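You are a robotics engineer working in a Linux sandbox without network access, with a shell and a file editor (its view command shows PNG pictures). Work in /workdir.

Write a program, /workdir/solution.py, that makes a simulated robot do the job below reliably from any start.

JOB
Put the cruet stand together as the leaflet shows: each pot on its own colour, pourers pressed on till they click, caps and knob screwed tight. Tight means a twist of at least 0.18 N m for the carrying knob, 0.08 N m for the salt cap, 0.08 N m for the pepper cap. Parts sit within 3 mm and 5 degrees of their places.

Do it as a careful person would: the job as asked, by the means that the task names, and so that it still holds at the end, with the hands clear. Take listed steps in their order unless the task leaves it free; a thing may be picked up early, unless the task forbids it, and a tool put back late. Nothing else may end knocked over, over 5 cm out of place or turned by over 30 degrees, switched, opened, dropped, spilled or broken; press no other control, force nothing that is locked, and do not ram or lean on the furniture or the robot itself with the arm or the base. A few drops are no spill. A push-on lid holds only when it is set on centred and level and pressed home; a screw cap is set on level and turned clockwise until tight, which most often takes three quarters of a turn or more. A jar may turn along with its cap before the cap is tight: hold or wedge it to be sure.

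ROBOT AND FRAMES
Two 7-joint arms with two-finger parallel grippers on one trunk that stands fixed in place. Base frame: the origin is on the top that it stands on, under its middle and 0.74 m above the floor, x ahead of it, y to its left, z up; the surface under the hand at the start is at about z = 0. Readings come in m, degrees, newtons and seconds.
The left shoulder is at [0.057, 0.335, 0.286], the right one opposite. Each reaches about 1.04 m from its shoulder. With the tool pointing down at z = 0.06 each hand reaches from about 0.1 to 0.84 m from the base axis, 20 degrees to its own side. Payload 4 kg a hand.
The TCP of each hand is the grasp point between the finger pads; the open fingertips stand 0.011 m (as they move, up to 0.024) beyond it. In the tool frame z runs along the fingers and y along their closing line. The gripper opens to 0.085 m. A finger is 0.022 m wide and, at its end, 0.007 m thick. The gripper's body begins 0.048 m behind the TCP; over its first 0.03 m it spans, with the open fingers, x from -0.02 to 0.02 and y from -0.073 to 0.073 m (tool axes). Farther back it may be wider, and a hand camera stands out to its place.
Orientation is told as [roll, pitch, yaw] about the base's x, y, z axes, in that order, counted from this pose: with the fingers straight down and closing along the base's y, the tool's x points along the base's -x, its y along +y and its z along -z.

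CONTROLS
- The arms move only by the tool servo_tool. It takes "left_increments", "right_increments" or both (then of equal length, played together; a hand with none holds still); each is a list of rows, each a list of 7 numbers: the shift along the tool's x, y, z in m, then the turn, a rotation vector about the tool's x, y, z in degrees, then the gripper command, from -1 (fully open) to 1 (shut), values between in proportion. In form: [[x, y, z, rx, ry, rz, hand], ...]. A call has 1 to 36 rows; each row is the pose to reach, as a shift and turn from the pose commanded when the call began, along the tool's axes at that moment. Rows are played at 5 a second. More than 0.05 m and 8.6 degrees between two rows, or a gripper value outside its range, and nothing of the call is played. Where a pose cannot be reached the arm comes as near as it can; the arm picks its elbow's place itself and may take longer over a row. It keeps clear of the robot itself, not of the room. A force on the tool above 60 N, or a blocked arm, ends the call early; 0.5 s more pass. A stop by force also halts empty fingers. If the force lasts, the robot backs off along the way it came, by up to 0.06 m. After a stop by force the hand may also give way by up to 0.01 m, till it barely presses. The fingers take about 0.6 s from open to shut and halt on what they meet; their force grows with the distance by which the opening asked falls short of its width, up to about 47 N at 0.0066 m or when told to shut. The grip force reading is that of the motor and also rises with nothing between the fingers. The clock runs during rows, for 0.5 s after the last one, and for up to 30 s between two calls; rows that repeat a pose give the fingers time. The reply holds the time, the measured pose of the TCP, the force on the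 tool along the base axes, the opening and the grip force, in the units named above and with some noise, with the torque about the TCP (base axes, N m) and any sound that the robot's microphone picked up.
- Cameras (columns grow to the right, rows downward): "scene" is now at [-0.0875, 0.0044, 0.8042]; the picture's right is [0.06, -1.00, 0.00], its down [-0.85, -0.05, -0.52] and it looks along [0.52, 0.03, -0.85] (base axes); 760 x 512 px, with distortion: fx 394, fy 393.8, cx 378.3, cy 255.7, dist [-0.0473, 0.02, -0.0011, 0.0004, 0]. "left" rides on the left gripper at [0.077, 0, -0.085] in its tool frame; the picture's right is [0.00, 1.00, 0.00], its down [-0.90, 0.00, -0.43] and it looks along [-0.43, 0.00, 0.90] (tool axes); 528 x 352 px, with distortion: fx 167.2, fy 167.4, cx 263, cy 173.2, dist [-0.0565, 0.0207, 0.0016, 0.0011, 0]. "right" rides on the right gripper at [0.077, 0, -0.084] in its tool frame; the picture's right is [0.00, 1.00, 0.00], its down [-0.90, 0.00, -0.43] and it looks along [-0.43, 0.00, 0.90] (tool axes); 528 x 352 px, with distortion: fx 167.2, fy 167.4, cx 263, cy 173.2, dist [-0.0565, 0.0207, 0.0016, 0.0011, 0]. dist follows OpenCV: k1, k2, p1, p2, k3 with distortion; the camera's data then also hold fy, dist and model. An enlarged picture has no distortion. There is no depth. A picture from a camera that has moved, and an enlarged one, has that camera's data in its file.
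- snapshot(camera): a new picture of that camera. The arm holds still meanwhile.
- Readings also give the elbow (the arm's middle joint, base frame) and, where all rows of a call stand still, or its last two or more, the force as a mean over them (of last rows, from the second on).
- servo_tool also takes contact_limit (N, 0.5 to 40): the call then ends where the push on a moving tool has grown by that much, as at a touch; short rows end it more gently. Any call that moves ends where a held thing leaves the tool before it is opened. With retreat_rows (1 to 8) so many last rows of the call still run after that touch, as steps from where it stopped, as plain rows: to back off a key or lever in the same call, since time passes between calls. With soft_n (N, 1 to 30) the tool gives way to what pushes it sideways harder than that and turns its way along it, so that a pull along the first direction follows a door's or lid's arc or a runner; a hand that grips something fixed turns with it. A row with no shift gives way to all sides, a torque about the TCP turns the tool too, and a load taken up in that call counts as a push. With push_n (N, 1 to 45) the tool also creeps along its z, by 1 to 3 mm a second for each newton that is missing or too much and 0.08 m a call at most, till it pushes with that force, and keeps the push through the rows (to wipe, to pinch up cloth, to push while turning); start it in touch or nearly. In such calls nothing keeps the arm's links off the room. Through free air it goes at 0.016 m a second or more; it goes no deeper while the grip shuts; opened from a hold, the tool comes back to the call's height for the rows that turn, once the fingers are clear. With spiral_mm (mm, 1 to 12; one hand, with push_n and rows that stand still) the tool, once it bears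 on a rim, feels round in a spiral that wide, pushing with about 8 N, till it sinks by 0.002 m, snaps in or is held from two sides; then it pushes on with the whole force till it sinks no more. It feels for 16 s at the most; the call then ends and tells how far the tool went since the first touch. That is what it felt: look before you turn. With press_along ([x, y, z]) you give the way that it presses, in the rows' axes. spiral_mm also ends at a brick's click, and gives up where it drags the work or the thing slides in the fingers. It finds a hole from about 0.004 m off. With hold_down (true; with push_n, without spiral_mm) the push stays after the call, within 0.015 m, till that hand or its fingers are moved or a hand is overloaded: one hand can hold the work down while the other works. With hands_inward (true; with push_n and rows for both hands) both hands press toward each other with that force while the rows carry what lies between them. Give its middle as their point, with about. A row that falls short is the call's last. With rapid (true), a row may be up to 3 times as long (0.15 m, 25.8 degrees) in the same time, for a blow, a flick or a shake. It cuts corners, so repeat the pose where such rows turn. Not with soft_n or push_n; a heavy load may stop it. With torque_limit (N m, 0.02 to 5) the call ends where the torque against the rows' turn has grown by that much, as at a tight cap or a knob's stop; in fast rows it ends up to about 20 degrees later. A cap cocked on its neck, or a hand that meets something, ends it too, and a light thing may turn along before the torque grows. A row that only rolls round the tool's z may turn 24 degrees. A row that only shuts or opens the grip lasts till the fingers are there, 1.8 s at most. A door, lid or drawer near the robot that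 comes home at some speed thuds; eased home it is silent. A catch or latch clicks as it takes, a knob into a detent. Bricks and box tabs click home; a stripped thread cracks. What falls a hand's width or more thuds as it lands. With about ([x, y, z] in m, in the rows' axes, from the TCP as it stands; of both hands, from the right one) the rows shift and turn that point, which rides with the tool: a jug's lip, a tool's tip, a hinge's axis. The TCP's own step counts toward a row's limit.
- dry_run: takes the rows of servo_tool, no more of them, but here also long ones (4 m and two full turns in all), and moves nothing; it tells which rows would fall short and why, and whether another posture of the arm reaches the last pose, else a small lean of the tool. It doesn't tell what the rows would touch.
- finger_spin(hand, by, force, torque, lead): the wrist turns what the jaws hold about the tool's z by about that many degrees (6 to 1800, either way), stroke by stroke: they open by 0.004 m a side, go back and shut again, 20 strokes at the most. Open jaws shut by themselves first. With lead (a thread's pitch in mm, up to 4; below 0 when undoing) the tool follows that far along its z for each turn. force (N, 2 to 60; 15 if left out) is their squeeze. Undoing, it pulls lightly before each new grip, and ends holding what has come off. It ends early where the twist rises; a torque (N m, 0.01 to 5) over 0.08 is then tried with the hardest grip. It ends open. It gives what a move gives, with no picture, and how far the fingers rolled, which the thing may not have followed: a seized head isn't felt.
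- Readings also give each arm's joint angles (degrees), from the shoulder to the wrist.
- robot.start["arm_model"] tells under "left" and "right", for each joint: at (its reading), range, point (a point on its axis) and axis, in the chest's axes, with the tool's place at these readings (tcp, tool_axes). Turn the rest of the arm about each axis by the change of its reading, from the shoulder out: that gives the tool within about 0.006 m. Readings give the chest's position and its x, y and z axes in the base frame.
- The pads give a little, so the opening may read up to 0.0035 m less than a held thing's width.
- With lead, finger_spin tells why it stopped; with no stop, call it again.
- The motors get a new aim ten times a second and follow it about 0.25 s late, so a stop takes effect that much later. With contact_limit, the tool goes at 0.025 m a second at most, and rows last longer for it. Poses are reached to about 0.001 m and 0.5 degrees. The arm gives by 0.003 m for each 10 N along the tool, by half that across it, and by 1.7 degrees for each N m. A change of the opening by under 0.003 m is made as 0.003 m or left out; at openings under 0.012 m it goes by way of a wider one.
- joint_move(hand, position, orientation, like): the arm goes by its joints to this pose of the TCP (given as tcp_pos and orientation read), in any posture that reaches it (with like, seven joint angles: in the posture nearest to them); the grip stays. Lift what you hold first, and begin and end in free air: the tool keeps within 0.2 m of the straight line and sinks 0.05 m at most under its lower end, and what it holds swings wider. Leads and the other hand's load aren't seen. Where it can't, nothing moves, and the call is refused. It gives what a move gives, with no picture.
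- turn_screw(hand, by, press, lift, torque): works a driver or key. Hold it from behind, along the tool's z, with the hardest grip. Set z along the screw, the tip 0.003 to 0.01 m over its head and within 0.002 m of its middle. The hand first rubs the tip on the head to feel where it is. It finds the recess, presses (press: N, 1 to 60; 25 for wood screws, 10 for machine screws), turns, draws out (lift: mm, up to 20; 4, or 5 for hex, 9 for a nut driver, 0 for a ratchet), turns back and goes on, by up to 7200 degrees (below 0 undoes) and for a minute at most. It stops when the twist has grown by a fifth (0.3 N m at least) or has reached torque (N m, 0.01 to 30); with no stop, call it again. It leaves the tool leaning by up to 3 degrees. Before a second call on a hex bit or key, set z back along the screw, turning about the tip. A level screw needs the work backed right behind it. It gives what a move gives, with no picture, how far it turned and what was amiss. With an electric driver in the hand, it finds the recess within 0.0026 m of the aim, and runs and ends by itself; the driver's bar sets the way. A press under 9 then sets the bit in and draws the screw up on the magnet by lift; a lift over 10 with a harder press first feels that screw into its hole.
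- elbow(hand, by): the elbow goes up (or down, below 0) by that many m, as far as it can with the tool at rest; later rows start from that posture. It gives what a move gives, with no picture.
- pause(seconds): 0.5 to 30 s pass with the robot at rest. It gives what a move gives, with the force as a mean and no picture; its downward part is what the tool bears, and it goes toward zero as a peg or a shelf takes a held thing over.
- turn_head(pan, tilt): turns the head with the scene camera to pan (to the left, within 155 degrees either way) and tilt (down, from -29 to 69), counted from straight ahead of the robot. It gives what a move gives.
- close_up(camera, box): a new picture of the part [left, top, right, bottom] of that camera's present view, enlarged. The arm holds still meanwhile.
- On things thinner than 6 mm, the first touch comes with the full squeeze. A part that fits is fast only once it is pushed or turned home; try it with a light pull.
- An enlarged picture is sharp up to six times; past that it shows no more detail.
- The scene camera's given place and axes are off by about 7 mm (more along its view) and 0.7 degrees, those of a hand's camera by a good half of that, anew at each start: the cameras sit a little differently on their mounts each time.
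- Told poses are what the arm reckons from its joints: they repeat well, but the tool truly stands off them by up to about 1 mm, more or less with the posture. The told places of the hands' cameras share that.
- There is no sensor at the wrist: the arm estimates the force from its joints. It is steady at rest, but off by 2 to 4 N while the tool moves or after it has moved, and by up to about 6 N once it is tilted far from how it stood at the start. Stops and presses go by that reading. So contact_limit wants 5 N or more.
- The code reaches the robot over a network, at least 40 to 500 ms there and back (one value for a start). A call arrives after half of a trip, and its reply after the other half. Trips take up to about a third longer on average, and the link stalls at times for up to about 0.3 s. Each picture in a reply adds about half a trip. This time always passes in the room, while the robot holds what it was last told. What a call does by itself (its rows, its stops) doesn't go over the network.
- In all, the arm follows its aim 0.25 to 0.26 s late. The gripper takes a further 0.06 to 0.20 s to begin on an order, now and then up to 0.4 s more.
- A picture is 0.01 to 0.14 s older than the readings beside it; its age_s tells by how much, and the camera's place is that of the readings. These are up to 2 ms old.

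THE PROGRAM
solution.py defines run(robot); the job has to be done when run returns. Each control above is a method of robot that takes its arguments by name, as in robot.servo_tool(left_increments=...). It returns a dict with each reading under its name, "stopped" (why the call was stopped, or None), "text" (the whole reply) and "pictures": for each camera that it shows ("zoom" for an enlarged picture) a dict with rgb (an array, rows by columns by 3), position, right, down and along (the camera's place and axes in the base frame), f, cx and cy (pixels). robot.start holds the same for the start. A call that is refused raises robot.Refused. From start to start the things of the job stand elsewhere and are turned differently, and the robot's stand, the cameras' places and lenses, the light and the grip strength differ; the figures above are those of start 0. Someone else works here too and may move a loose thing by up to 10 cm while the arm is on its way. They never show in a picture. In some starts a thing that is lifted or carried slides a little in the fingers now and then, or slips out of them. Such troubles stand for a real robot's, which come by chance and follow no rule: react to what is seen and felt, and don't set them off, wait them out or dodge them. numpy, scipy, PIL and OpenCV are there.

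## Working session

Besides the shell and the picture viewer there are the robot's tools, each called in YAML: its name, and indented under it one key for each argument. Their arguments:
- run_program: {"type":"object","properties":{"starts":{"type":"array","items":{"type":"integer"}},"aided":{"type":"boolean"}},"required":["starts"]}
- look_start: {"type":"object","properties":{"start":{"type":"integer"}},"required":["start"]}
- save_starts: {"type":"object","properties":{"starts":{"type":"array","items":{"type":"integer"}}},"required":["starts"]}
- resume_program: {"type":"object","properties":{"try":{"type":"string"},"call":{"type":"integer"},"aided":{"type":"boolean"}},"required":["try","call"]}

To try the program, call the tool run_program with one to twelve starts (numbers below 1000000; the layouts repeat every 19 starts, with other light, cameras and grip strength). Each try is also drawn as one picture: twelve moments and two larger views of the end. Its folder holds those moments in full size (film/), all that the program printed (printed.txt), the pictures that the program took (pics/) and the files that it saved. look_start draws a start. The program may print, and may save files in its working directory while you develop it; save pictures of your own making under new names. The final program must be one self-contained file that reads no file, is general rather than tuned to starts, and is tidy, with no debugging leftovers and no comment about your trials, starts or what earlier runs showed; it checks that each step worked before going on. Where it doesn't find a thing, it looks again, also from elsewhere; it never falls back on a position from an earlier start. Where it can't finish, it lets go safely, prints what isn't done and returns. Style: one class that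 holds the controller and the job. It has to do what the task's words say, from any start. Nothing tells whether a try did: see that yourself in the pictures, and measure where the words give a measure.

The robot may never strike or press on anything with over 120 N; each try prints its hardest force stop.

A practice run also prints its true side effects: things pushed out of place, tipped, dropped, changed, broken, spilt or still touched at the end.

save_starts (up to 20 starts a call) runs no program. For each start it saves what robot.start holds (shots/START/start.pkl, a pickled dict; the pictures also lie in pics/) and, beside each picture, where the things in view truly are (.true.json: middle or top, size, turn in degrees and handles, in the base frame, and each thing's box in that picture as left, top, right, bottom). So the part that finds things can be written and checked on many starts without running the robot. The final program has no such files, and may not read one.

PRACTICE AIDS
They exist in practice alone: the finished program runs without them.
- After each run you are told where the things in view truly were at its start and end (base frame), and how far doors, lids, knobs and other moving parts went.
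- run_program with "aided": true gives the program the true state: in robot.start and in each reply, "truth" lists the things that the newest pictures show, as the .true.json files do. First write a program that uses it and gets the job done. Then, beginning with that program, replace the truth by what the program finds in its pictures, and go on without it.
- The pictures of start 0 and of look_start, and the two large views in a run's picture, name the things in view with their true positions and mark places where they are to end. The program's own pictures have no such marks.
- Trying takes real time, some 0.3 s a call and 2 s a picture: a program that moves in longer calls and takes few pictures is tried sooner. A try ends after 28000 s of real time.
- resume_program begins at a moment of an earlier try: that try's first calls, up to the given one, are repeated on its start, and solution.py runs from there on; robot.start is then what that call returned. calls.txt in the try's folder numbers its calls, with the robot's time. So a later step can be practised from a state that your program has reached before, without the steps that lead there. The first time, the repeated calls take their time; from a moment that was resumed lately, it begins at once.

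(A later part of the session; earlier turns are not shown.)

View /tmp/m0.png

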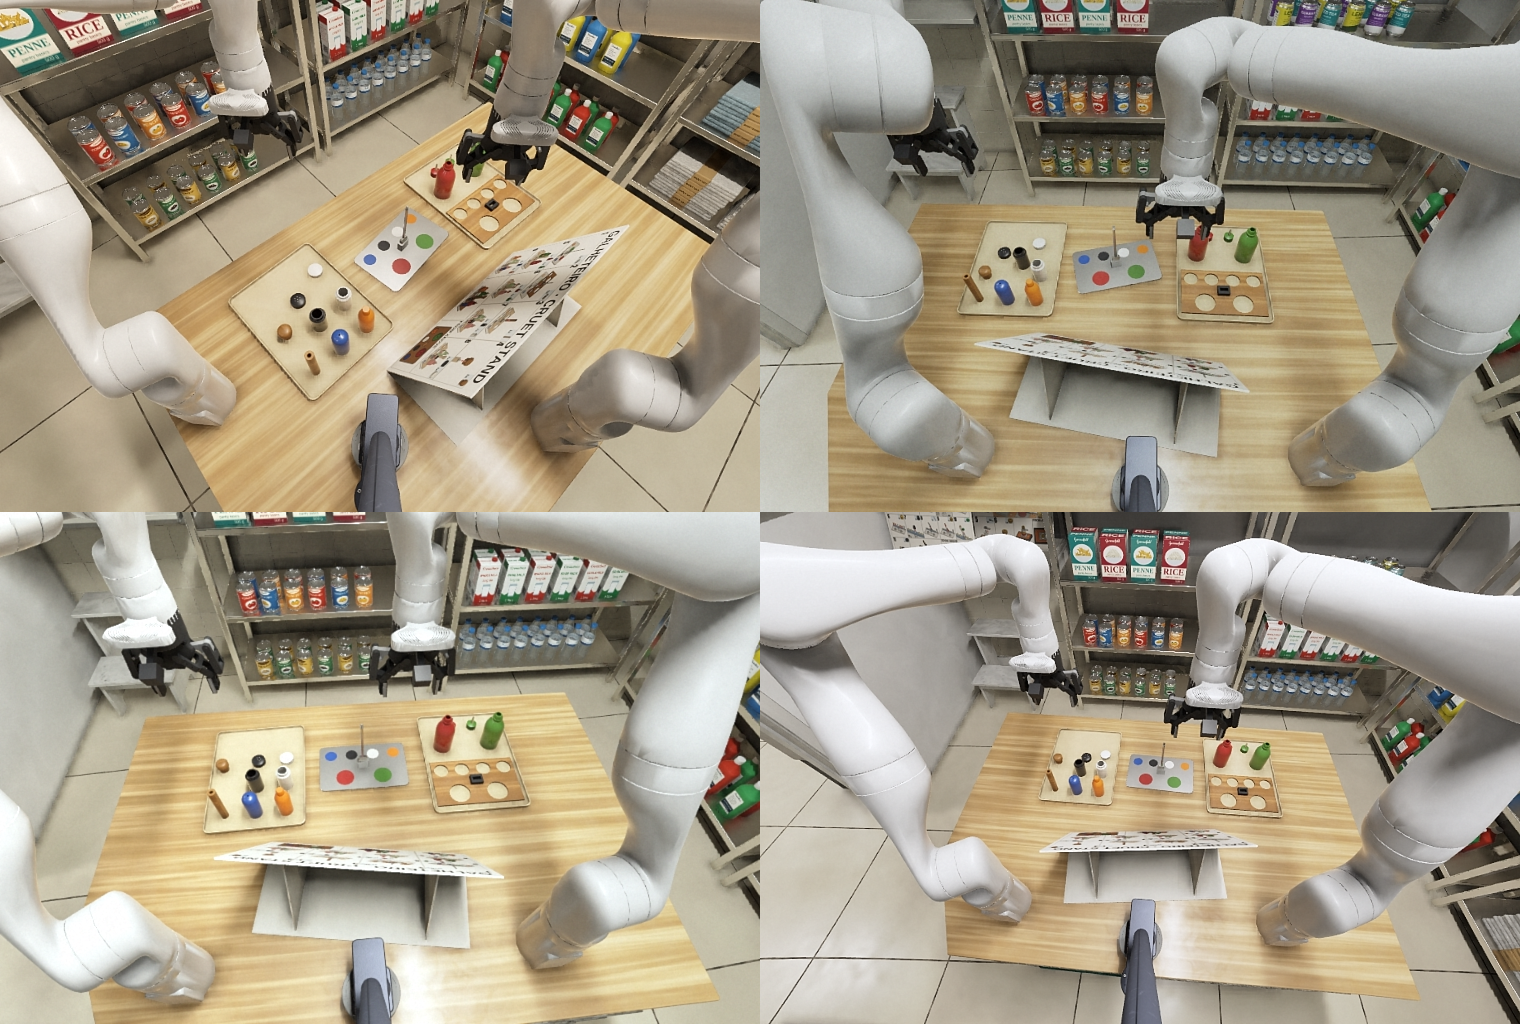

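```bash
cd /workdir; python3 -c "
import json,pickle
names=['cruet stand foot','holder plate','handle sleeve','oil cruet','vinegar cruet','salt shaker','pepper shaker','piri-piri bottle','toothpick pot','carrying knob','oil pourer','vinegar pourer','salt cap','pepper cap','cruet stand leaflet']
for s in range(19):
    th={}
    for c in ['scene','left','right']:
        d=json.load(open(f'shots/{s}/pics/000_{c}.true.json'))
        for t in d['things']: th[t['name']]=t
    st=pickle.load(open(f'shots/{s}/start.pkl','rb'))
    print('---',s, 'cam',st['pictures']['scene']['position'],st['pictures']['scene']['f'],st['head pan, tilt'],'L',st['left_tcp_pos'],st['left_orientation'],'R',st['right_tcp_pos'],st['right_orientation'],st['chest position'], st['pictures']['left']['f'])
    print('   ',' '.join(n[:3]+n[-3:]+'(%.3f,%.3f,%.3f,%d)'%(*th[n]['centre'][:2],th[n]['foot_top_z'][0],th[n]['yaw']) if n in th else n+'?' for n in names), [n for n in th if n not in names])
"
```

```text
--- 0 cam [-0.0875  0.0044  0.8042] 394.0 [3.5, 58.5] L [0.4802, 0.2545, 0.2559] [0.0, -0.1, 0.1] R [0.4266, -0.1723, 0.2769] [0.0, 0.0, 0.0] [-0.0001, 0.0001, 0.2859] 167.2
    cruoot(0.444,-0.025,0.000,144) holate(0.585,-0.249,0.004,135) haneve(0.131,0.137,0.004,138) oiluet(0.711,-0.211,0.004,135) vinuet(0.623,-0.123,0.004,135) salker(0.282,0.096,0.004,138) pepker(0.230,0.143,0.004,138) pirtle(0.236,0.044,0.004,138) toopot(0.184,0.091,0.004,138) carnob(0.202,0.211,0.004,-134) oilrer(0.729,-0.145,0.004,135) vinrer(0.689,-0.105,0.004,135) salcap(0.359,0.173,0.004,-104) pepcap(0.280,0.199,0.004,138) crulet(0.230,-0.218,0.000,137) ['cruet tray']
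--- 1 cam [-0.0803  0.001   0.8122] 390.3 [0.7, 52.4] L [0.4919, 0.388, 0.3324] [0.0, 0.0, 0.0] R [0.372, -0.056, 0.2995] [0.1, 0.0, 0.0] [0.0001, 0.0, 0.2856] 167.2
    cruoot(0.511,0.071,0.000,104) holate(0.434,-0.198,0.004,88) haneve(0.400,0.400,0.004,90) oiluet(0.548,-0.263,0.004,88) vinuet(0.551,-0.139,0.004,88) salker(0.470,0.260,0.004,90) pepker(0.507,0.312,0.004,-171) pirtle(0.400,0.260,0.004,90) toopot(0.400,0.330,0.004,90) carnob(0.470,0.400,0.004,90) oilrer(0.609,-0.231,0.004,88) vinrer(0.610,-0.175,0.004,88) salcap(0.573,0.282,0.004,134) pepcap(0.540,0.370,0.004,-108) crulet(0.188,0.047,0.000,81) ['shaker tray']
--- 2 cam [-0.0818 -0.0071  0.8108] 404.0 [-5.1, 53.4] L [0.4633, 0.2841, 0.3307] [0.0, 0.0, 0.0] R [0.4471, -0.1074, 0.3123] [0.0, -0.1, 0.0] [-0.0001, -0.0001, 0.2857] 167.2
    cruoot(0.507,-0.020,0.000,90) holate(0.437,-0.290,0.004,90) haneve(0.392,0.306,0.004,92) oiluet(0.553,-0.352,0.004,90) vinuet(0.553,-0.228,0.004,90) salker(0.466,0.167,0.004,92) pepker(0.464,0.237,0.004,92) pirtle(0.396,0.166,0.004,92) toopot(0.394,0.236,0.004,92) carnob(0.525,0.324,0.004,-67) oilrer(0.613,-0.318,0.004,90) vinrer(0.613,-0.262,0.004,90) salcap(0.541,0.170,0.004,92) pepcap(0.539,0.239,0.004,92) crulet(0.189,0.000,0.000,81) ['shaker tray']
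--- 3 cam [-0.0828  0.0058  0.8094] 301.8 [4.3, 54.4] L [0.4796, 0.255, 0.3049] [0.0, 0.0, 0.0] R [0.3655, -0.0874, 0.3453] [0.0, -0.1, 0.0] [-0.0, -0.0, 0.2858] 167.2
    cruoot(0.492,-0.030,0.000,88) holate(0.437,-0.290,0.004,90) haneve(0.400,0.300,0.004,90) oiluet(0.553,-0.352,0.004,90) vinuet(0.553,-0.228,0.004,90) salker(0.470,0.160,0.004,90) pepker(0.470,0.230,0.004,90) pirtle(0.400,0.160,0.004,90) toopot(0.400,0.230,0.004,90) carnob(0.510,0.314,0.004,113) oilrer(0.613,-0.318,0.004,90) vinrer(0.613,-0.262,0.004,90) salcap(0.545,0.160,0.004,90) pepcap(0.529,0.223,0.004,91) crulet(0.186,0.003,0.000,96) ['shaker tray']
--- 4 cam [-0.0798  0.0196  0.8161] 295.1 [13.8, 49.7] L [0.494, 0.4623, 0.2641] [0.0, 0.0, 0.0] R [0.4482, -0.0992, 0.2682] [0.0, 0.0, 0.1] [-0.0, 0.0, 0.2859] 167.2
    cruoot(0.480,0.070,0.000,90) holate(0.437,-0.190,0.004,90) haneve(0.400,0.400,0.004,90) oiluet(0.553,-0.252,0.004,90) vinuet(0.553,-0.128,0.004,90) salker(0.470,0.260,0.004,90) pepker(0.457,0.341,0.004,-155) pirtle(0.400,0.260,0.004,90) toopot(0.400,0.330,0.004,90) carnob(0.533,0.416,0.004,115) oilrer(0.613,-0.218,0.004,90) vinrer(0.613,-0.162,0.004,90) salcap(0.581,0.197,0.000,-96) pepcap(0.525,0.324,0.004,86) cruet stand leaflet? ['cruet tray', 'shaker tray']
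--- 5 cam [-0.0927  0.0029  0.7991] 382.0 [2.5, 62.6] L [0.4873, 0.3108, 0.2412] [0.0, 0.0, 0.0] R [0.4457, -0.1127, 0.2664] [0.1, 0.0, 0.0] [0.0001, 0.0, 0.2858] 167.2
    cruoot(0.482,-0.041,0.000,88) holate(0.437,-0.290,0.004,90) haneve(0.400,0.307,0.004,88) oiluet(0.553,-0.352,0.004,90) vinuet(0.553,-0.228,0.004,90) salker(0.464,0.164,0.004,88) pepker(0.455,0.225,0.004,-174) pirtle(0.394,0.167,0.004,88) toopot(0.397,0.237,0.004,88) carnob(0.524,0.308,0.004,111) oilrer(0.613,-0.318,0.004,90) vinrer(0.613,-0.262,0.004,90) salcap(0.539,0.161,0.004,88) pepcap(0.542,0.231,0.004,88) crulet(0.211,-0.033,0.000,84) ['shaker tray']
--- 6 cam [-0.0814  0.0074  0.8113] 369.6 [5.4, 53.1] L [0.4346, 0.3269, 0.3182] [0.0, -0.1, 0.0] R [0.4503, -0.0918, 0.2415] [0.0, 0.1, -0.1] [0.0001, -0.0, 0.2858] 167.2
    cruoot(0.480,0.029,0.000,98) holate(0.437,-0.240,0.004,90) haneve(0.400,0.350,0.004,90) oiluet(0.553,-0.302,0.004,90) vinuet(0.553,-0.178,0.004,90) salker(0.470,0.210,0.004,90) pepker(0.460,0.282,0.004,144) pirtle(0.400,0.210,0.004,90) toopot(0.400,0.280,0.004,90) carnob(0.475,0.361,0.004,123) oilrer(0.613,-0.268,0.004,90) vinrer(0.613,-0.212,0.004,90) salcap(0.546,0.226,0.004,128) pepcap(0.545,0.280,0.004,90) crulet(0.195,-0.003,0.000,85) ['cruet tray']
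--- 7 cam [-0.0802 -0.      0.8124] 333.6 [0.0, 52.3] L [0.4063, 0.217, 0.3351] [0.2, -0.4, 0.4] R [0.4471, -0.1072, 0.2799] [0.0, 0.0, 0.0] [0.0001, -0.0001, 0.2858] 167.2
    cruoot(0.500,-0.030,0.000,82) holate(0.437,-0.290,0.004,90) haneve(0.400,0.300,0.004,90) oiluet(0.553,-0.352,0.004,90) vinuet(0.553,-0.228,0.004,90) salker(0.470,0.160,0.004,90) pepker(0.472,0.277,0.004,1) pirtle(0.400,0.160,0.004,90) toopot(0.400,0.230,0.004,90) carnob(0.528,0.289,0.004,47) oilrer(0.613,-0.318,0.004,90) vinrer(0.613,-0.262,0.004,90) salcap(0.545,0.160,0.004,90) pepcap(0.545,0.230,0.004,90) crulet(0.200,-0.004,0.000,101) ['cruet tray']
--- 8 cam [-0.0864 -0.006   0.8055] 327.0 [-4.6, 57.4] L [0.4066, 0.2147, 0.3469] [-0.1, -0.1, 0.1] R [0.4321, -0.1572, 0.2623] [0.0, 0.0, 0.1] [-0.0001, -0.0001, 0.2858] 167.2
    cruoot(0.429,-0.036,0.000,128) holate(0.585,-0.249,0.004,135) haneve(0.141,0.141,0.004,135) oiluet(0.711,-0.211,0.004,135) vinuet(0.623,-0.123,0.004,135) salker(0.290,0.092,0.004,135) pepker(0.240,0.142,0.004,135) pirtle(0.240,0.043,0.004,135) toopot(0.191,0.092,0.004,135) carnob(0.215,0.242,0.004,39) oilrer(0.729,-0.145,0.004,135) vinrer(0.689,-0.105,0.004,135) salcap(0.356,0.170,0.004,95) pepcap(0.288,0.206,0.004,65) crulet(0.252,-0.225,0.000,130) ['cruet tray']
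--- 9 cam [-0.0797 -0.0012  0.8131] 352.2 [-0.9, 51.8] L [0.4699, 0.2734, 0.2804] [0.0, 0.0, 0.0] R [0.3644, -0.0928, 0.3474] [0.0, 0.0, 0.0] [-0.0001, 0.0001, 0.2858] 167.2
    cruoot(0.518,-0.025,0.000,101) holate(0.437,-0.290,0.004,90) haneve(0.400,0.300,0.004,90) oiluet(0.553,-0.352,0.004,90) vinuet(0.553,-0.228,0.004,90) salker(0.470,0.160,0.004,90) pepker(0.470,0.230,0.004,90) pirtle(0.400,0.160,0.004,90) toopot(0.400,0.230,0.004,90) carnob(0.470,0.300,0.004,90) oilrer(0.613,-0.318,0.004,90) vinrer(0.613,-0.262,0.004,90) salcap(0.545,0.160,0.004,90) pepcap(0.550,0.253,0.004,142) crulet(0.166,-0.002,0.000,89) ['shaker tray']
--- 10 cam [-0.0809  0.0022  0.8116] 375.0 [1.6, 52.8] L [0.4231, 0.1796, 0.3004] [0.0, 0.0, 0.0] R [0.4366, -0.1441, 0.303] [0.0, 0.0, 0.0] [-0.0001, 0.0001, 0.2859] 167.2
    cruoot(0.499,-0.033,0.000,91) holate(0.437,-0.290,0.004,90) haneve(0.400,0.300,0.004,90) oiluet(0.553,-0.352,0.004,90) vinuet(0.553,-0.228,0.004,90) salker(0.470,0.160,0.004,90) pepker(0.470,0.230,0.004,90) pirtle(0.400,0.160,0.004,90) toopot(0.400,0.230,0.004,90) carnob(0.518,0.320,0.004,-116) oilrer(0.613,-0.318,0.004,90) vinrer(0.613,-0.262,0.004,90) salcap(0.545,0.160,0.004,90) pepcap(0.549,0.218,0.004,121) cruet stand leaflet? ['shaker tray', 'cruet tray']
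--- 11 cam [-0.0831  0.014   0.8103] 381.2 [10.3, 53.8] L [0.496, 0.4898, 0.3384] [0.1, -0.1, -0.1] R [0.3762, -0.007, 0.2682] [0.1, 0.0, 0.0] [0.0001, -0.0001, 0.2857] 167.2
    cruoot(0.506,0.083,0.000,84) holate(0.437,-0.190,0.004,90) haneve(0.400,0.400,0.004,90) oiluet(0.553,-0.252,0.004,90) vinuet(0.553,-0.128,0.004,90) salker(0.470,0.260,0.004,90) pepker(0.470,0.330,0.004,90) pirtle(0.400,0.260,0.004,90) toopot(0.400,0.330,0.004,90) carnob(0.485,0.394,0.004,-114) oilrer(0.613,-0.218,0.004,90) vinrer(0.613,-0.162,0.004,90) salcap(0.545,0.260,0.004,90) pepcap(0.533,0.314,0.004,-14) crulet(0.172,0.032,0.000,92) ['cruet tray']
--- 12 cam [-0.0785  0.0061  0.8113] 358.9 [4.2, 51.9] L [0.4558, 0.2965, 0.2573] [0.0, -0.1, 0.1] R [0.4565, -0.055, 0.2814] [0.0, 0.0, 0.0] [-0.0001, 0.0001, 0.2859] 167.2
    cruoot(0.485,0.016,0.000,79) holate(0.437,-0.240,0.004,90) haneve(0.397,0.349,0.004,89) oiluet(0.553,-0.302,0.004,90) vinuet(0.553,-0.178,0.004,90) salker(0.466,0.208,0.004,89) pepker(0.486,0.294,0.004,125) pirtle(0.396,0.209,0.004,89) toopot(0.397,0.279,0.004,89) carnob(0.480,0.359,0.004,124) oilrer(0.613,-0.268,0.004,90) vinrer(0.613,-0.212,0.004,90) salcap(0.562,0.228,0.004,102) pepcap(0.542,0.277,0.004,89) crulet(0.198,-0.003,0.000,92) ['shaker tray']
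--- 13 cam [-0.0827  0.0027  0.8093] 300.0 [2.0, 54.6] L [0.4121, 0.205, 0.2883] [0.0, 0.0, 0.0] R [0.4441, -0.1177, 0.2584] [0.0, 0.0, 0.0] [-0.0002, 0.0001, 0.2858] 167.2
    cruoot(0.512,-0.030,0.000,85) holate(0.437,-0.290,0.004,90) haneve(0.391,0.299,0.004,92) oiluet(0.553,-0.352,0.004,90) vinuet(0.553,-0.228,0.004,90) salker(0.467,0.162,0.004,92) pepker(0.464,0.232,0.004,92) pirtle(0.397,0.160,0.004,92) toopot(0.394,0.230,0.004,92) carnob(0.498,0.291,0.004,3) oilrer(0.613,-0.318,0.004,90) vinrer(0.613,-0.262,0.004,90) salcap(0.581,0.158,0.004,41) pepcap(0.539,0.236,0.004,92) cruet stand leaflet? ['shaker tray', 'cruet tray']
--- 14 cam [-0.0876 -0.0181  0.8063] 333.7 [-14.1, 56.8] L [0.4289, 0.166, 0.2873] [0.0, -0.1, 0.0] R [0.4361, -0.1469, 0.2431] [0.0, 0.0, 0.0] [-0.0001, 0.0001, 0.2856] 167.2
    cruoot(0.487,-0.087,0.000,93) holate(0.437,-0.340,0.004,90) haneve(0.393,0.251,0.004,90) oiluet(0.553,-0.402,0.004,90) vinuet(0.553,-0.278,0.004,90) salker(0.462,0.111,0.004,90) pepker(0.462,0.181,0.004,90) pirtle(0.392,0.111,0.004,90) toopot(0.392,0.181,0.004,90) carnob(0.463,0.251,0.004,90) oilrer(0.613,-0.368,0.004,90) vinrer(0.613,-0.312,0.004,90) salcap(0.562,0.132,0.004,7) pepcap(0.522,0.230,0.004,-97) crulet(0.209,-0.067,0.000,89) ['shaker tray']
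--- 15 cam [-0.0859  0.0011  0.8057] 411.5 [0.8, 57.3] L [0.4021, 0.2238, 0.3433] [0.0, -0.2, 0.0] R [0.4325, -0.1534, 0.313] [0.0, 0.1, 0.1] [-0.0, 0.0001, 0.2857] 167.2
    cruoot(0.429,-0.039,0.000,127) holate(0.585,-0.249,0.004,135) haneve(0.141,0.141,0.004,135) oiluet(0.711,-0.211,0.004,135) vinuet(0.623,-0.123,0.004,135) salker(0.290,0.092,0.004,135) pepker(0.240,0.142,0.004,135) pirtle(0.240,0.043,0.004,135) toopot(0.191,0.092,0.004,135) carnob(0.192,0.181,0.004,-139) oilrer(0.729,-0.145,0.004,135) vinrer(0.689,-0.105,0.004,135) salcap(0.343,0.145,0.004,135) pepcap(0.308,0.188,0.004,-137) crulet(0.226,-0.210,0.000,139) ['shaker tray']
--- 16 cam [-0.0855 -0.0181  0.8086] 363.8 [-13.7, 55.1] L [0.4727, 0.2677, 0.242] [0.0, 0.0, 0.0] R [0.4507, -0.0941, 0.2494] [0.1, -0.1, -0.1] [0.0001, 0.0, 0.2859] 167.2
    cruoot(0.433,-0.037,0.000,127) holate(0.585,-0.249,0.004,135) haneve(0.137,0.173,0.004,126) oiluet(0.711,-0.211,0.004,135) vinuet(0.623,-0.123,0.004,135) salker(0.276,0.101,0.004,126) pepker(0.235,0.158,0.004,126) pirtle(0.220,0.060,0.004,126) toopot(0.178,0.117,0.004,126) carnob(0.218,0.226,0.004,-92) oilrer(0.729,-0.145,0.004,135) vinrer(0.689,-0.105,0.004,135) salcap(0.369,0.148,0.004,-64) pepcap(0.311,0.180,0.004,161) crulet(0.270,-0.256,0.000,129) ['cruet tray']
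--- 17 cam [-0.0827  0.0027  0.8093] 297.3 [2.0, 54.5] L [0.51, 0.3645, 0.258] [0.0, 0.0, 0.0] R [0.3752, -0.0203, 0.2588] [0.1, 0.0, 0.1] [0.0001, 0.0001, 0.2858] 167.2
    cruoot(0.473,0.059,0.000,83) holate(0.387,-0.190,0.004,90) haneve(0.340,0.395,0.004,91) oiluet(0.503,-0.252,0.004,90) vinuet(0.503,-0.128,0.004,90) salker(0.412,0.256,0.004,91) pepker(0.411,0.326,0.004,91) pirtle(0.342,0.255,0.004,91) toopot(0.341,0.325,0.004,91) carnob(0.457,0.414,0.004,14) oilrer(0.563,-0.218,0.004,90) vinrer(0.563,-0.162,0.004,90) salcap(0.501,0.264,0.004,-37) pepcap(0.486,0.327,0.004,91) crulet(0.174,0.059,0.000,92) ['shaker tray']
--- 18 cam [-0.0836  0.0092  0.8089] 358.5 [6.8, 54.9] L [0.4182, 0.3471, 0.3318] [0.0, 0.0, 0.1] R [0.3745, -0.0359, 0.2797] [-0.1, -0.2, 0.0] [0.0001, 0.0001, 0.2857] 167.2
    cruoot(0.478,0.080,0.000,93) holate(0.437,-0.190,0.004,90) haneve(0.400,0.400,0.004,90) oiluet(0.553,-0.252,0.004,90) vinuet(0.553,-0.128,0.004,90) salker(0.470,0.260,0.004,90) pepker(0.470,0.330,0.004,90) pirtle(0.400,0.260,0.004,90) toopot(0.400,0.330,0.004,90) carnob(0.500,0.412,0.004,-129) oilrer(0.613,-0.218,0.004,90) vinrer(0.613,-0.162,0.004,90) salcap(0.545,0.260,0.004,90) pepcap(0.555,0.369,0.004,9) crulet(0.196,0.048,0.000,98) ['shaker tray']
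```

View /tmp/m1.png

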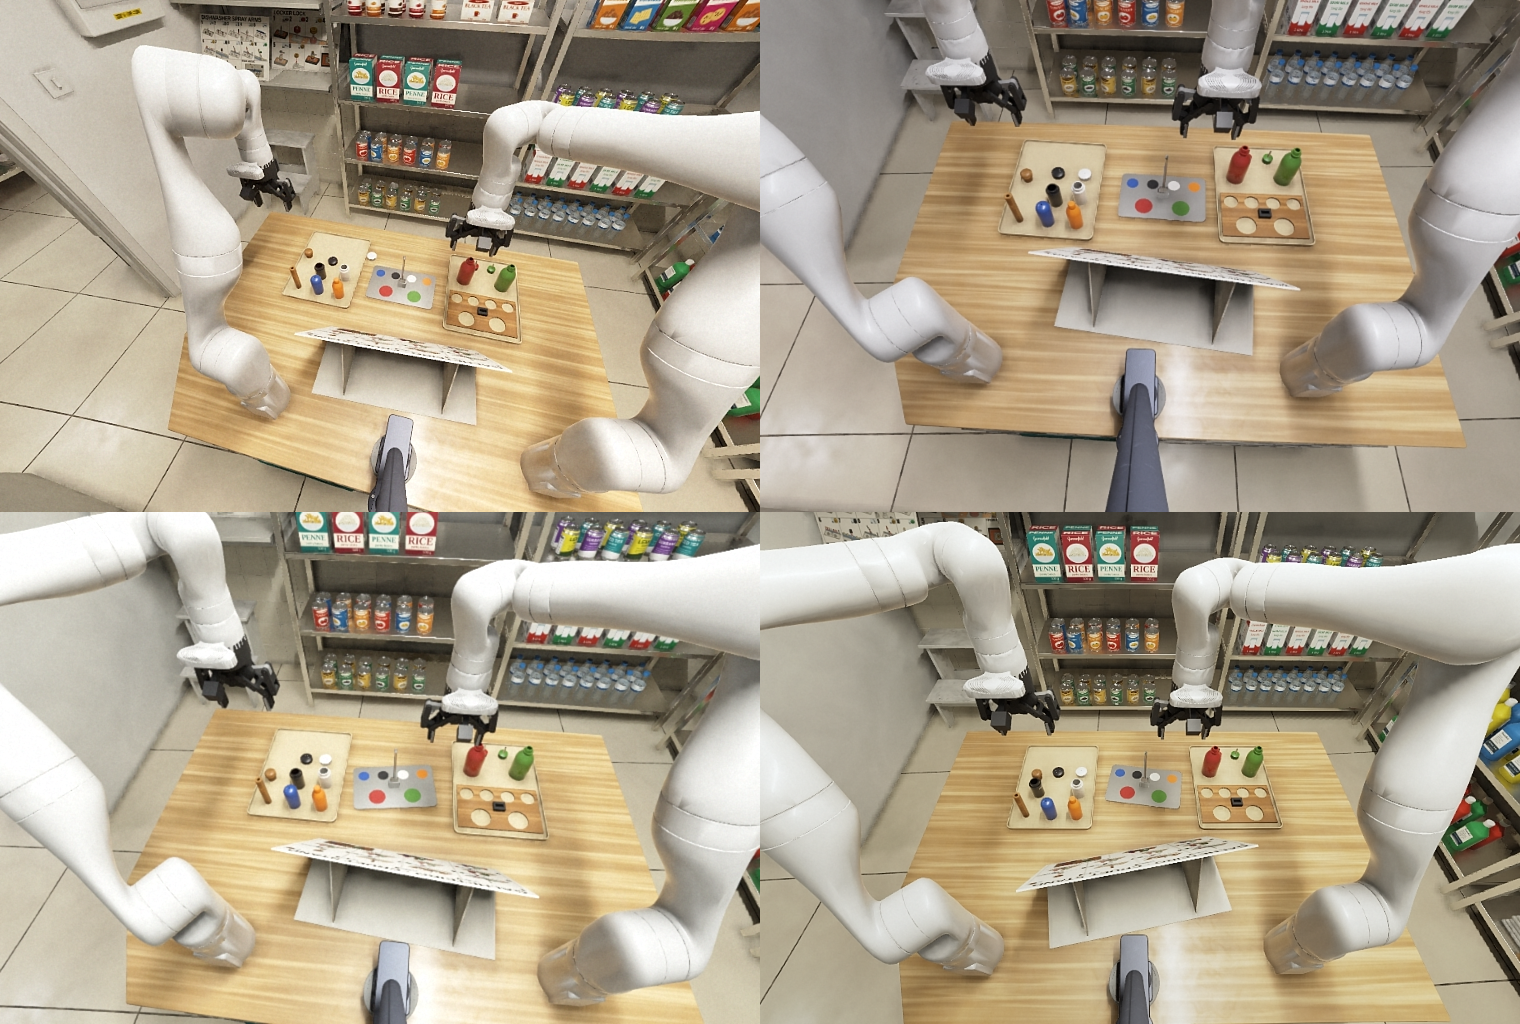

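View /tmp/m2.png

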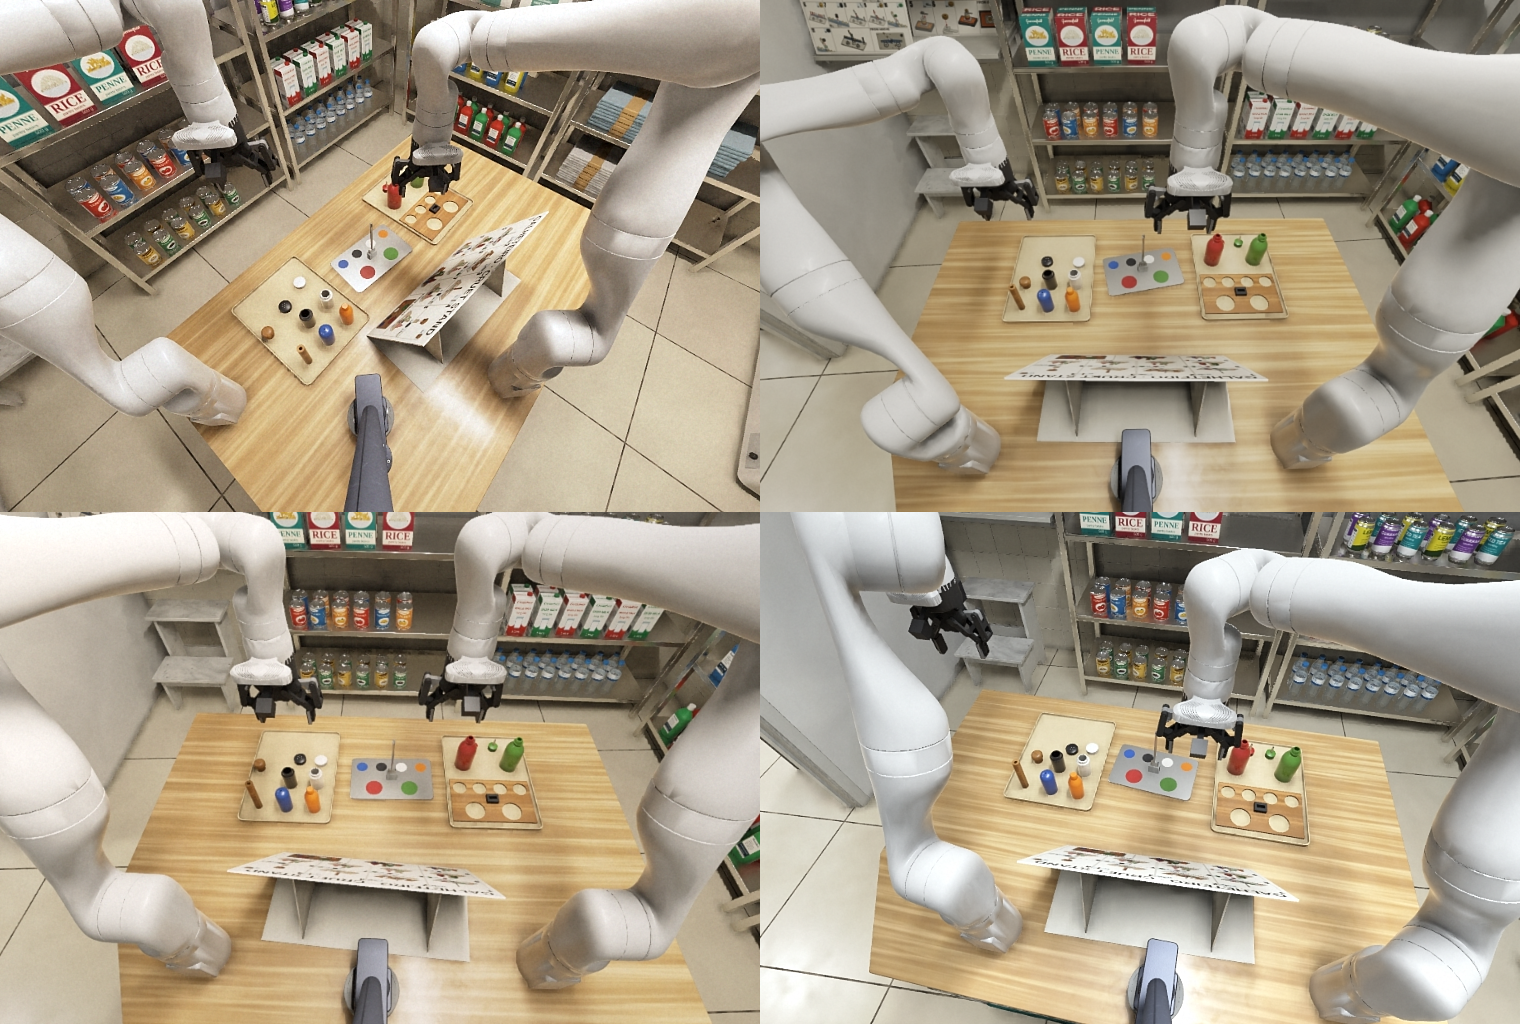

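View /tmp/m3.png

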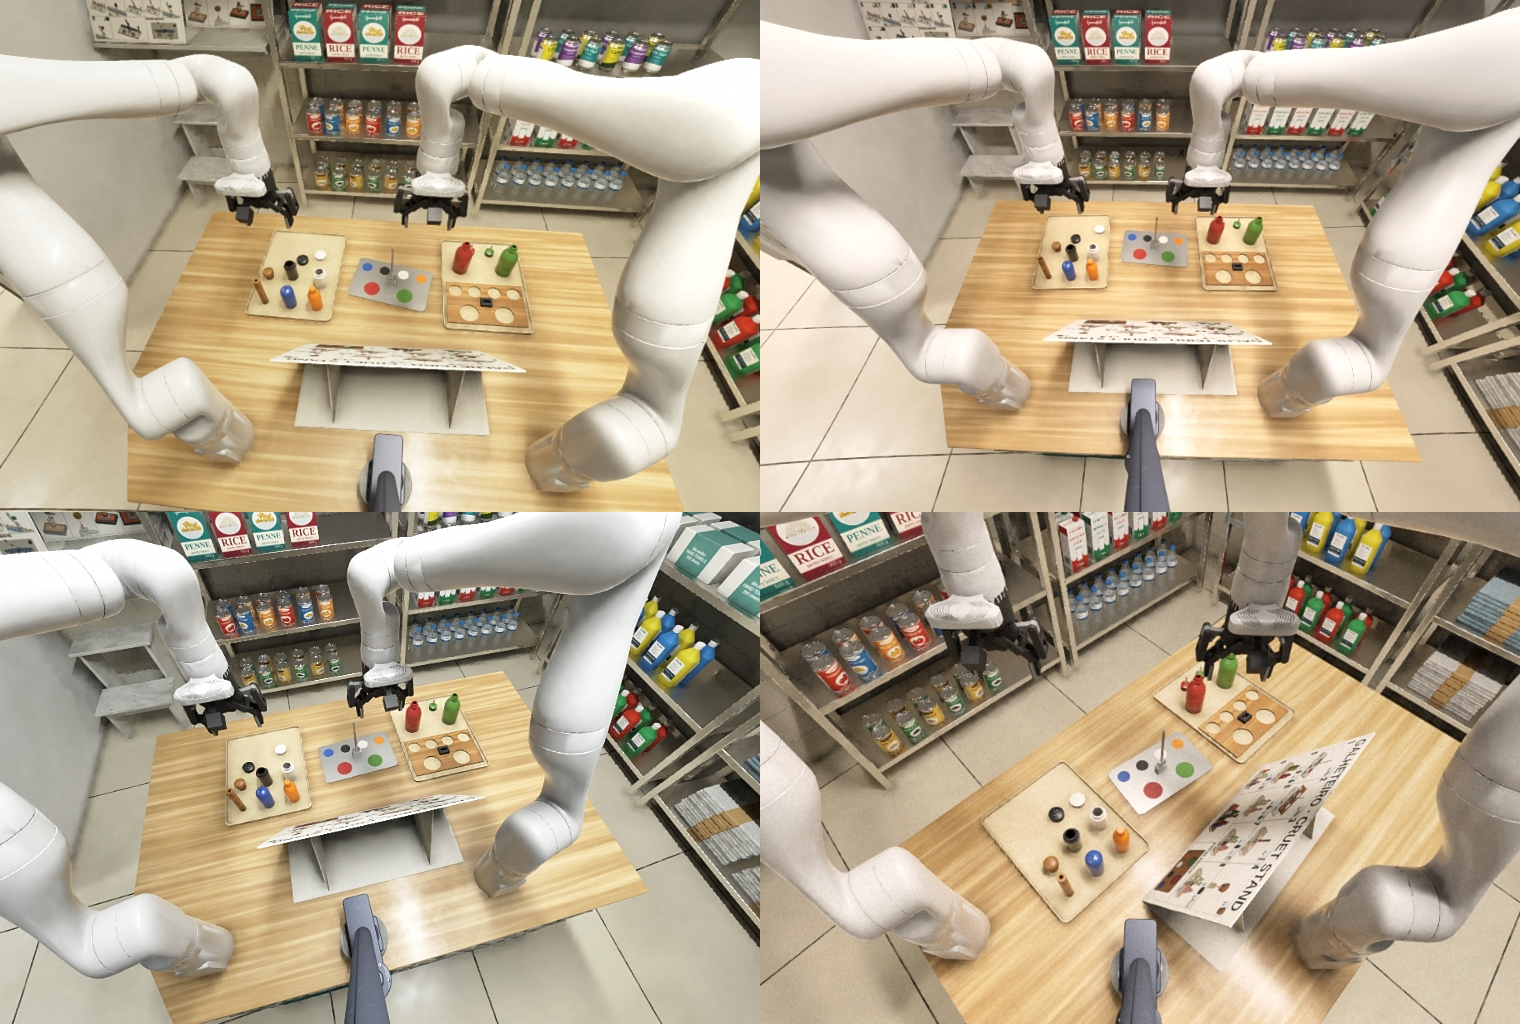

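View /tmp/m4.png

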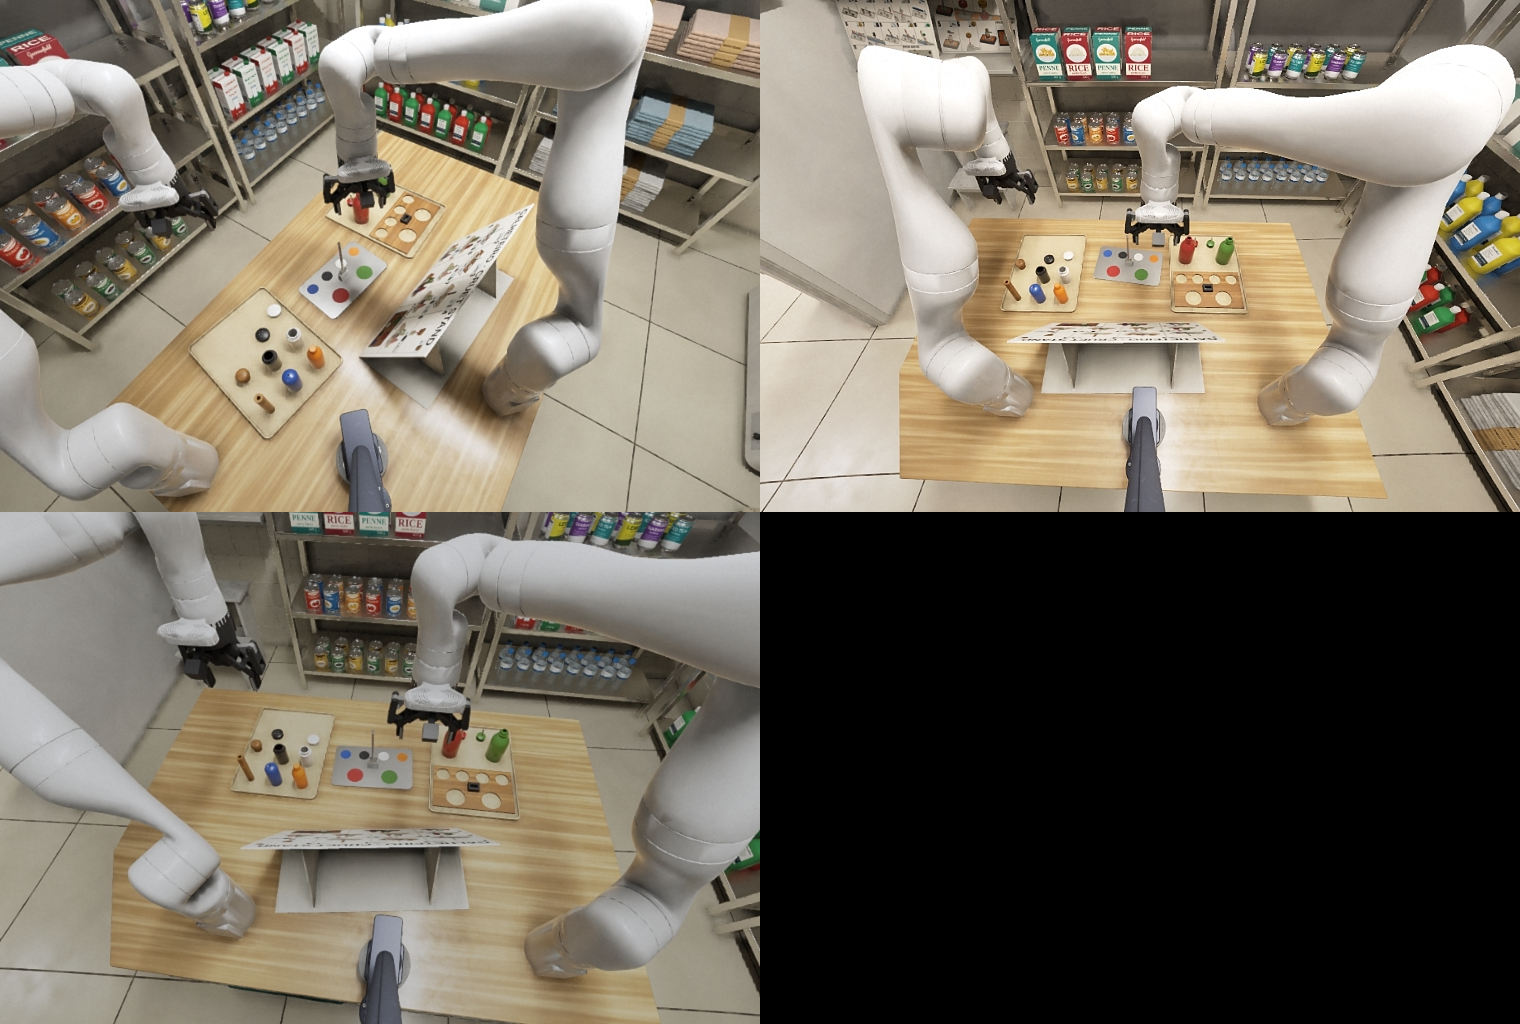

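```bash
mkdir -p /workdir/dev; cd /workdir; cat > dev/base.py <<'EOF'
import numpy as np, cv2, pickle, os, sys
from scipy.spatial.transform import Rotation as Rot
R0=np.diag([-1.,1.,-1.])
def rpy2R(o): return Rot.from_euler('xyz',o,degrees=True).as_matrix()@R0
def R2rpy(R): return Rot.from_matrix(R@R0).as_euler('xyz',degrees=True)
class B:
    def __init__(s,robot):
        s.r=robot; s.last=robot.start; s.g={'left':-1,'right':-1}; s.n=0
    def pose(s,h): return np.array(s.last[h+'_tcp_pos']),rpy2R(s.last[h+'_orientation'])
    def upd(s,r):
        s.last={**s.last,**r}; return r
    def move(s,h,p,o=None,g=None,step=0.04,ang=8,hold=1,**kw):
        for _ in range(5):
            p0,Ra=s.pose(h); Rb=Ra if o is None else (rpy2R(o) if np.shape(o)==(3,) else o)
            if g is not None: s.g[h]=g
            d=Ra.T@(np.array(p)-p0); rv=Rot.from_matrix(Ra.T@Rb).as_rotvec(degrees=True)
            n=max(1,int(np.ceil(max(np.linalg.norm(d)/step,np.linalg.norm(rv)/ang))))
            rows=[[*(d*i/n),*(rv*i/n),s.g[h]] for i in range(1,n+1)]
            rows+= [rows[-1]]*hold
            rows=[[float(x) for x in r] for r in rows]
            r=s.upd(s.r.servo_tool(**{h+'_increments':rows[:36]},**kw))
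            if len(rows)<=36 or r['stopped']: break
        return r
    def show(s,r,h):
        print(r.get('clock'),h,r[h+'_tcp_pos'],r[h+'_orientation'],'F',r[h+'_force'],'T',r[h+'_wrist_torque'],'w',r[h+'_grip_width'],r[h+'_grasp_force'],'J',r[h+'_joint angles'],r['stopped'],list(r.get('pictures',{})))
EOF
cat > solution.py <<'EOF'
import sys,os
sys.path.insert(0,'/workdir/dev')
from base import *
def run(robot):
    b=B(robot)
    print(os.getcwd(), dir(robot))
    r=b.move('left',[0.45,0.5,0.35]); print(r['text']); print(r.keys())
    r=b.move('right',[0.45,0.0,0.30],[0,0,0]); b.show(r,'right')
    r=b.move('right',[0.40,0.0,0.30],[0,65,0]); b.show(r,'right')
    r=robot.snapshot(camera='right'); print(r['text']); print(r.keys())
    for box in ([0,0,528,352],[60,0,290,176],[240,0,470,176],[60,130,290,300],[240,130,470,300]):
        r=robot.close_up(camera='right',box=box); print(r['text']); print({k:(v if k!='rgb' else v.shape) for k,v in r['pictures']['zoom'].items()})
EOF
```

```text
(no output)
```

run_program:
  starts: [3]
  aided: true

```text
start 3: the program ran to its end; ended at 11 s after 9 calls; force stops 0; side effects: none; picture: runs/002_start3/film.png
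truly, at the start (base frame, m): cruet stand foot middle [0.492, -0.03, 0.079], turned 88.0 degrees; holder plate middle [0.437, -0.29, 0.012], turned 90.0 degrees; handle sleeve middle [0.4, 0.3, 0.054], turned 90.0 degrees; oil cruet middle [0.553, -0.352, 0.059], turned 90.0 degrees; vinegar cruet middle [0.553, -0.228, 0.059], turned 90.0 degrees; salt shaker middle [0.47, 0.16, 0.034], turned 90.0 degrees; pepper shaker middle [0.47, 0.23, 0.034], turned 90.0 degrees; piri-piri bottle middle [0.4, 0.16, 0.047], turned 90.0 degrees; toothpick pot middle [0.4, 0.23, 0.041], turned 90.0 degrees; carrying knob middle [0.51, 0.314, 0.019], turned 113.0 degrees; oil pourer middle [0.613, -0.318, 0.023], turned 90.0 degrees; vinegar pourer middle [0.613, -0.262, 0.023], turned 90.0 degrees; salt cap middle [0.545, 0.16, 0.011], turned 90.0 degrees; pepper cap middle [0.529, 0.223, 0.011], turned 91.0 degrees; shaker tray middle [0.505, 0.23, 0.013], turned 90.0 degrees; cruet stand leaflet middle [0.186, 0.003, 0.133], turned 96.0 degrees
truly, at the end (base frame, m): cruet stand foot middle [0.492, -0.03, 0.079], turned 88.0 degrees; holder plate middle [0.437, -0.29, 0.012], turned 90.0 degrees; handle sleeve middle [0.4, 0.3, 0.054], turned 90.0 degrees; oil cruet middle [0.553, -0.352, 0.059], turned 90.0 degrees; vinegar cruet middle [0.553, -0.228, 0.059], turned 90.0 degrees; salt shaker middle [0.47, 0.16, 0.034], turned 90.0 degrees; pepper shaker middle [0.47, 0.23, 0.034], turned 90.0 degrees; piri-piri bottle middle [0.4, 0.16, 0.047], turned 90.0 degrees; toothpick pot middle [0.4, 0.23, 0.041], turned 90.0 degrees; carrying knob middle [0.51, 0.314, 0.019], turned 113.0 degrees; oil pourer middle [0.613, -0.318, 0.023], turned 90.0 degrees; vinegar pourer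 middle [0.613, -0.262, 0.023], turned 90.0 degrees; salt cap middle [0.545, 0.16, 0.011], turned 90.0 degrees; pepper cap middle [0.529, 0.223, 0.011], turned 91.0 degrees; cruet stand leaflet middle [0.186, 0.003, 0.133], turned 96.0 degrees; shaker tray middle [0.505, 0.23, 0.013], turned 90.0 degrees
0001, 0.0], [-0.0001, 1.0, 0.0], [0.0, 0.0, 1.0]]
head pan, tilt: [4.3, 54.4]
dict_keys(['stopped', 'text', 'clock', 'left_tcp_pos', 'left_orientation', 'left_force', 'left_wrist_torque', 'left_grip_width', 'left_grasp_force', 'left_joint angles', 'left_elbow', 'right_tcp_pos', 'right_orientation', 'right_force', 'right_wrist_torque', 'right_grip_width', 'right_grasp_force', 'right_joint angles', 'right_elbow', "left joints allow a turn about the tool's z of", 'chest position', 'chest axes', 'head pan, tilt', 'truth', 'pictures'])
4.3 right [0.4503, 0.0003, 0.2995] [0.0, 0.0, 0.1] F [-2.0, 0.8, -0.4] T [0.03, -0.16, -0.02] w 0.0853 0.1 J [29.3, 29.9, -19.1, 69.6, 9.5, 82.0, 132.7] None []
6.7 right [0.4208, -0.0002, 0.3005] [0.2, 36.8, 0.1] F [0.2, -0.5, 1.8] T [0.12, -0.16, -0.31] w 0.0853 0.1 J [20.2, 54.2, -36.9, 40.0, 1.7, 117.5, 129.9] None []
taken
dict_keys(['stopped', 'text', 'taken', 'truth', 'pictures'])
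0.97 times; it has an f, cx and cy of its own
{'position': array([ 0.4099, -0.0012,  0.4152]), 'right': array([-2.e-04,  1.e+00,  2.e-03]), 'down': array([ 9.802e-01,  6.000e-04, -1.979e-01]), 'along': array([-0.1979,  0.0019, -0.9803]), 'f': 162.0, 'cx': 264.2, 'cy': 175.1, 'age_s': 0.042, 'rgb': (354, 528, 3)}
1.93 times; it has an f, cx and cy of its own
{'position': array([ 0.4099, -0.0012,  0.4152]), 'right': array([-2.0e-04,  1.0e+00,  2.1e-03]), 'down': array([ 9.802e-01,  7.000e-04, -1.978e-01]), 'along': array([-0.1978,  0.0019, -0.9803]), 'f': 321.9, 'cx': 440.8, 'cy': 348.7, 'age_s': 0.048, 'rgb': (354, 528, 3)}
1.93 times; it has an f, cx and cy of its own
{'position': array([ 0.4099, -0.0012,  0.4152]), 'right': array([-2.0e-04,  1.0e+00,  2.1e-03]), 'down': array([ 9.802e-01,  7.000e-04, -1.978e-01]), 'along': array([-0.1978,  0.002 , -0.9803]), 'f': 322.4, 'cx': 80.9, 'cy': 348.7, 'age_s': 0.043, 'rgb': (354, 528, 3)}
2.01 times; it has an f, cx and cy of its own
{'position': array([ 0.4099, -0.0012,  0.4152]), 'right': array([-3.e-04,  1.e+00,  2.e-03]), 'down': array([ 9.802e-01,  7.000e-04, -1.978e-01]), 'along': array([-0.1978,  0.0019, -0.9803]), 'f': 336.3, 'cx': 449.3, 'cy': 91.2, 'age_s': 0.019, 'rgb': (354, 528, 3)}
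2.02 times; it has an f, cx and cy of its own
{'position': array([ 0.4099, -0.0012,  0.4152]), 'right': array([-2.e-04,  1.e+00,  2.e-03]), 'down': array([ 9.802e-01,  7.000e-04, -1.978e-01]), 'along': array([-0.1978,  0.0019, -0.9803]), 'f': 337.2, 'cx': 72.0, 'cy': 90.9, 'age_s': 0.047, 'rgb': (354, 528, 3)}
```

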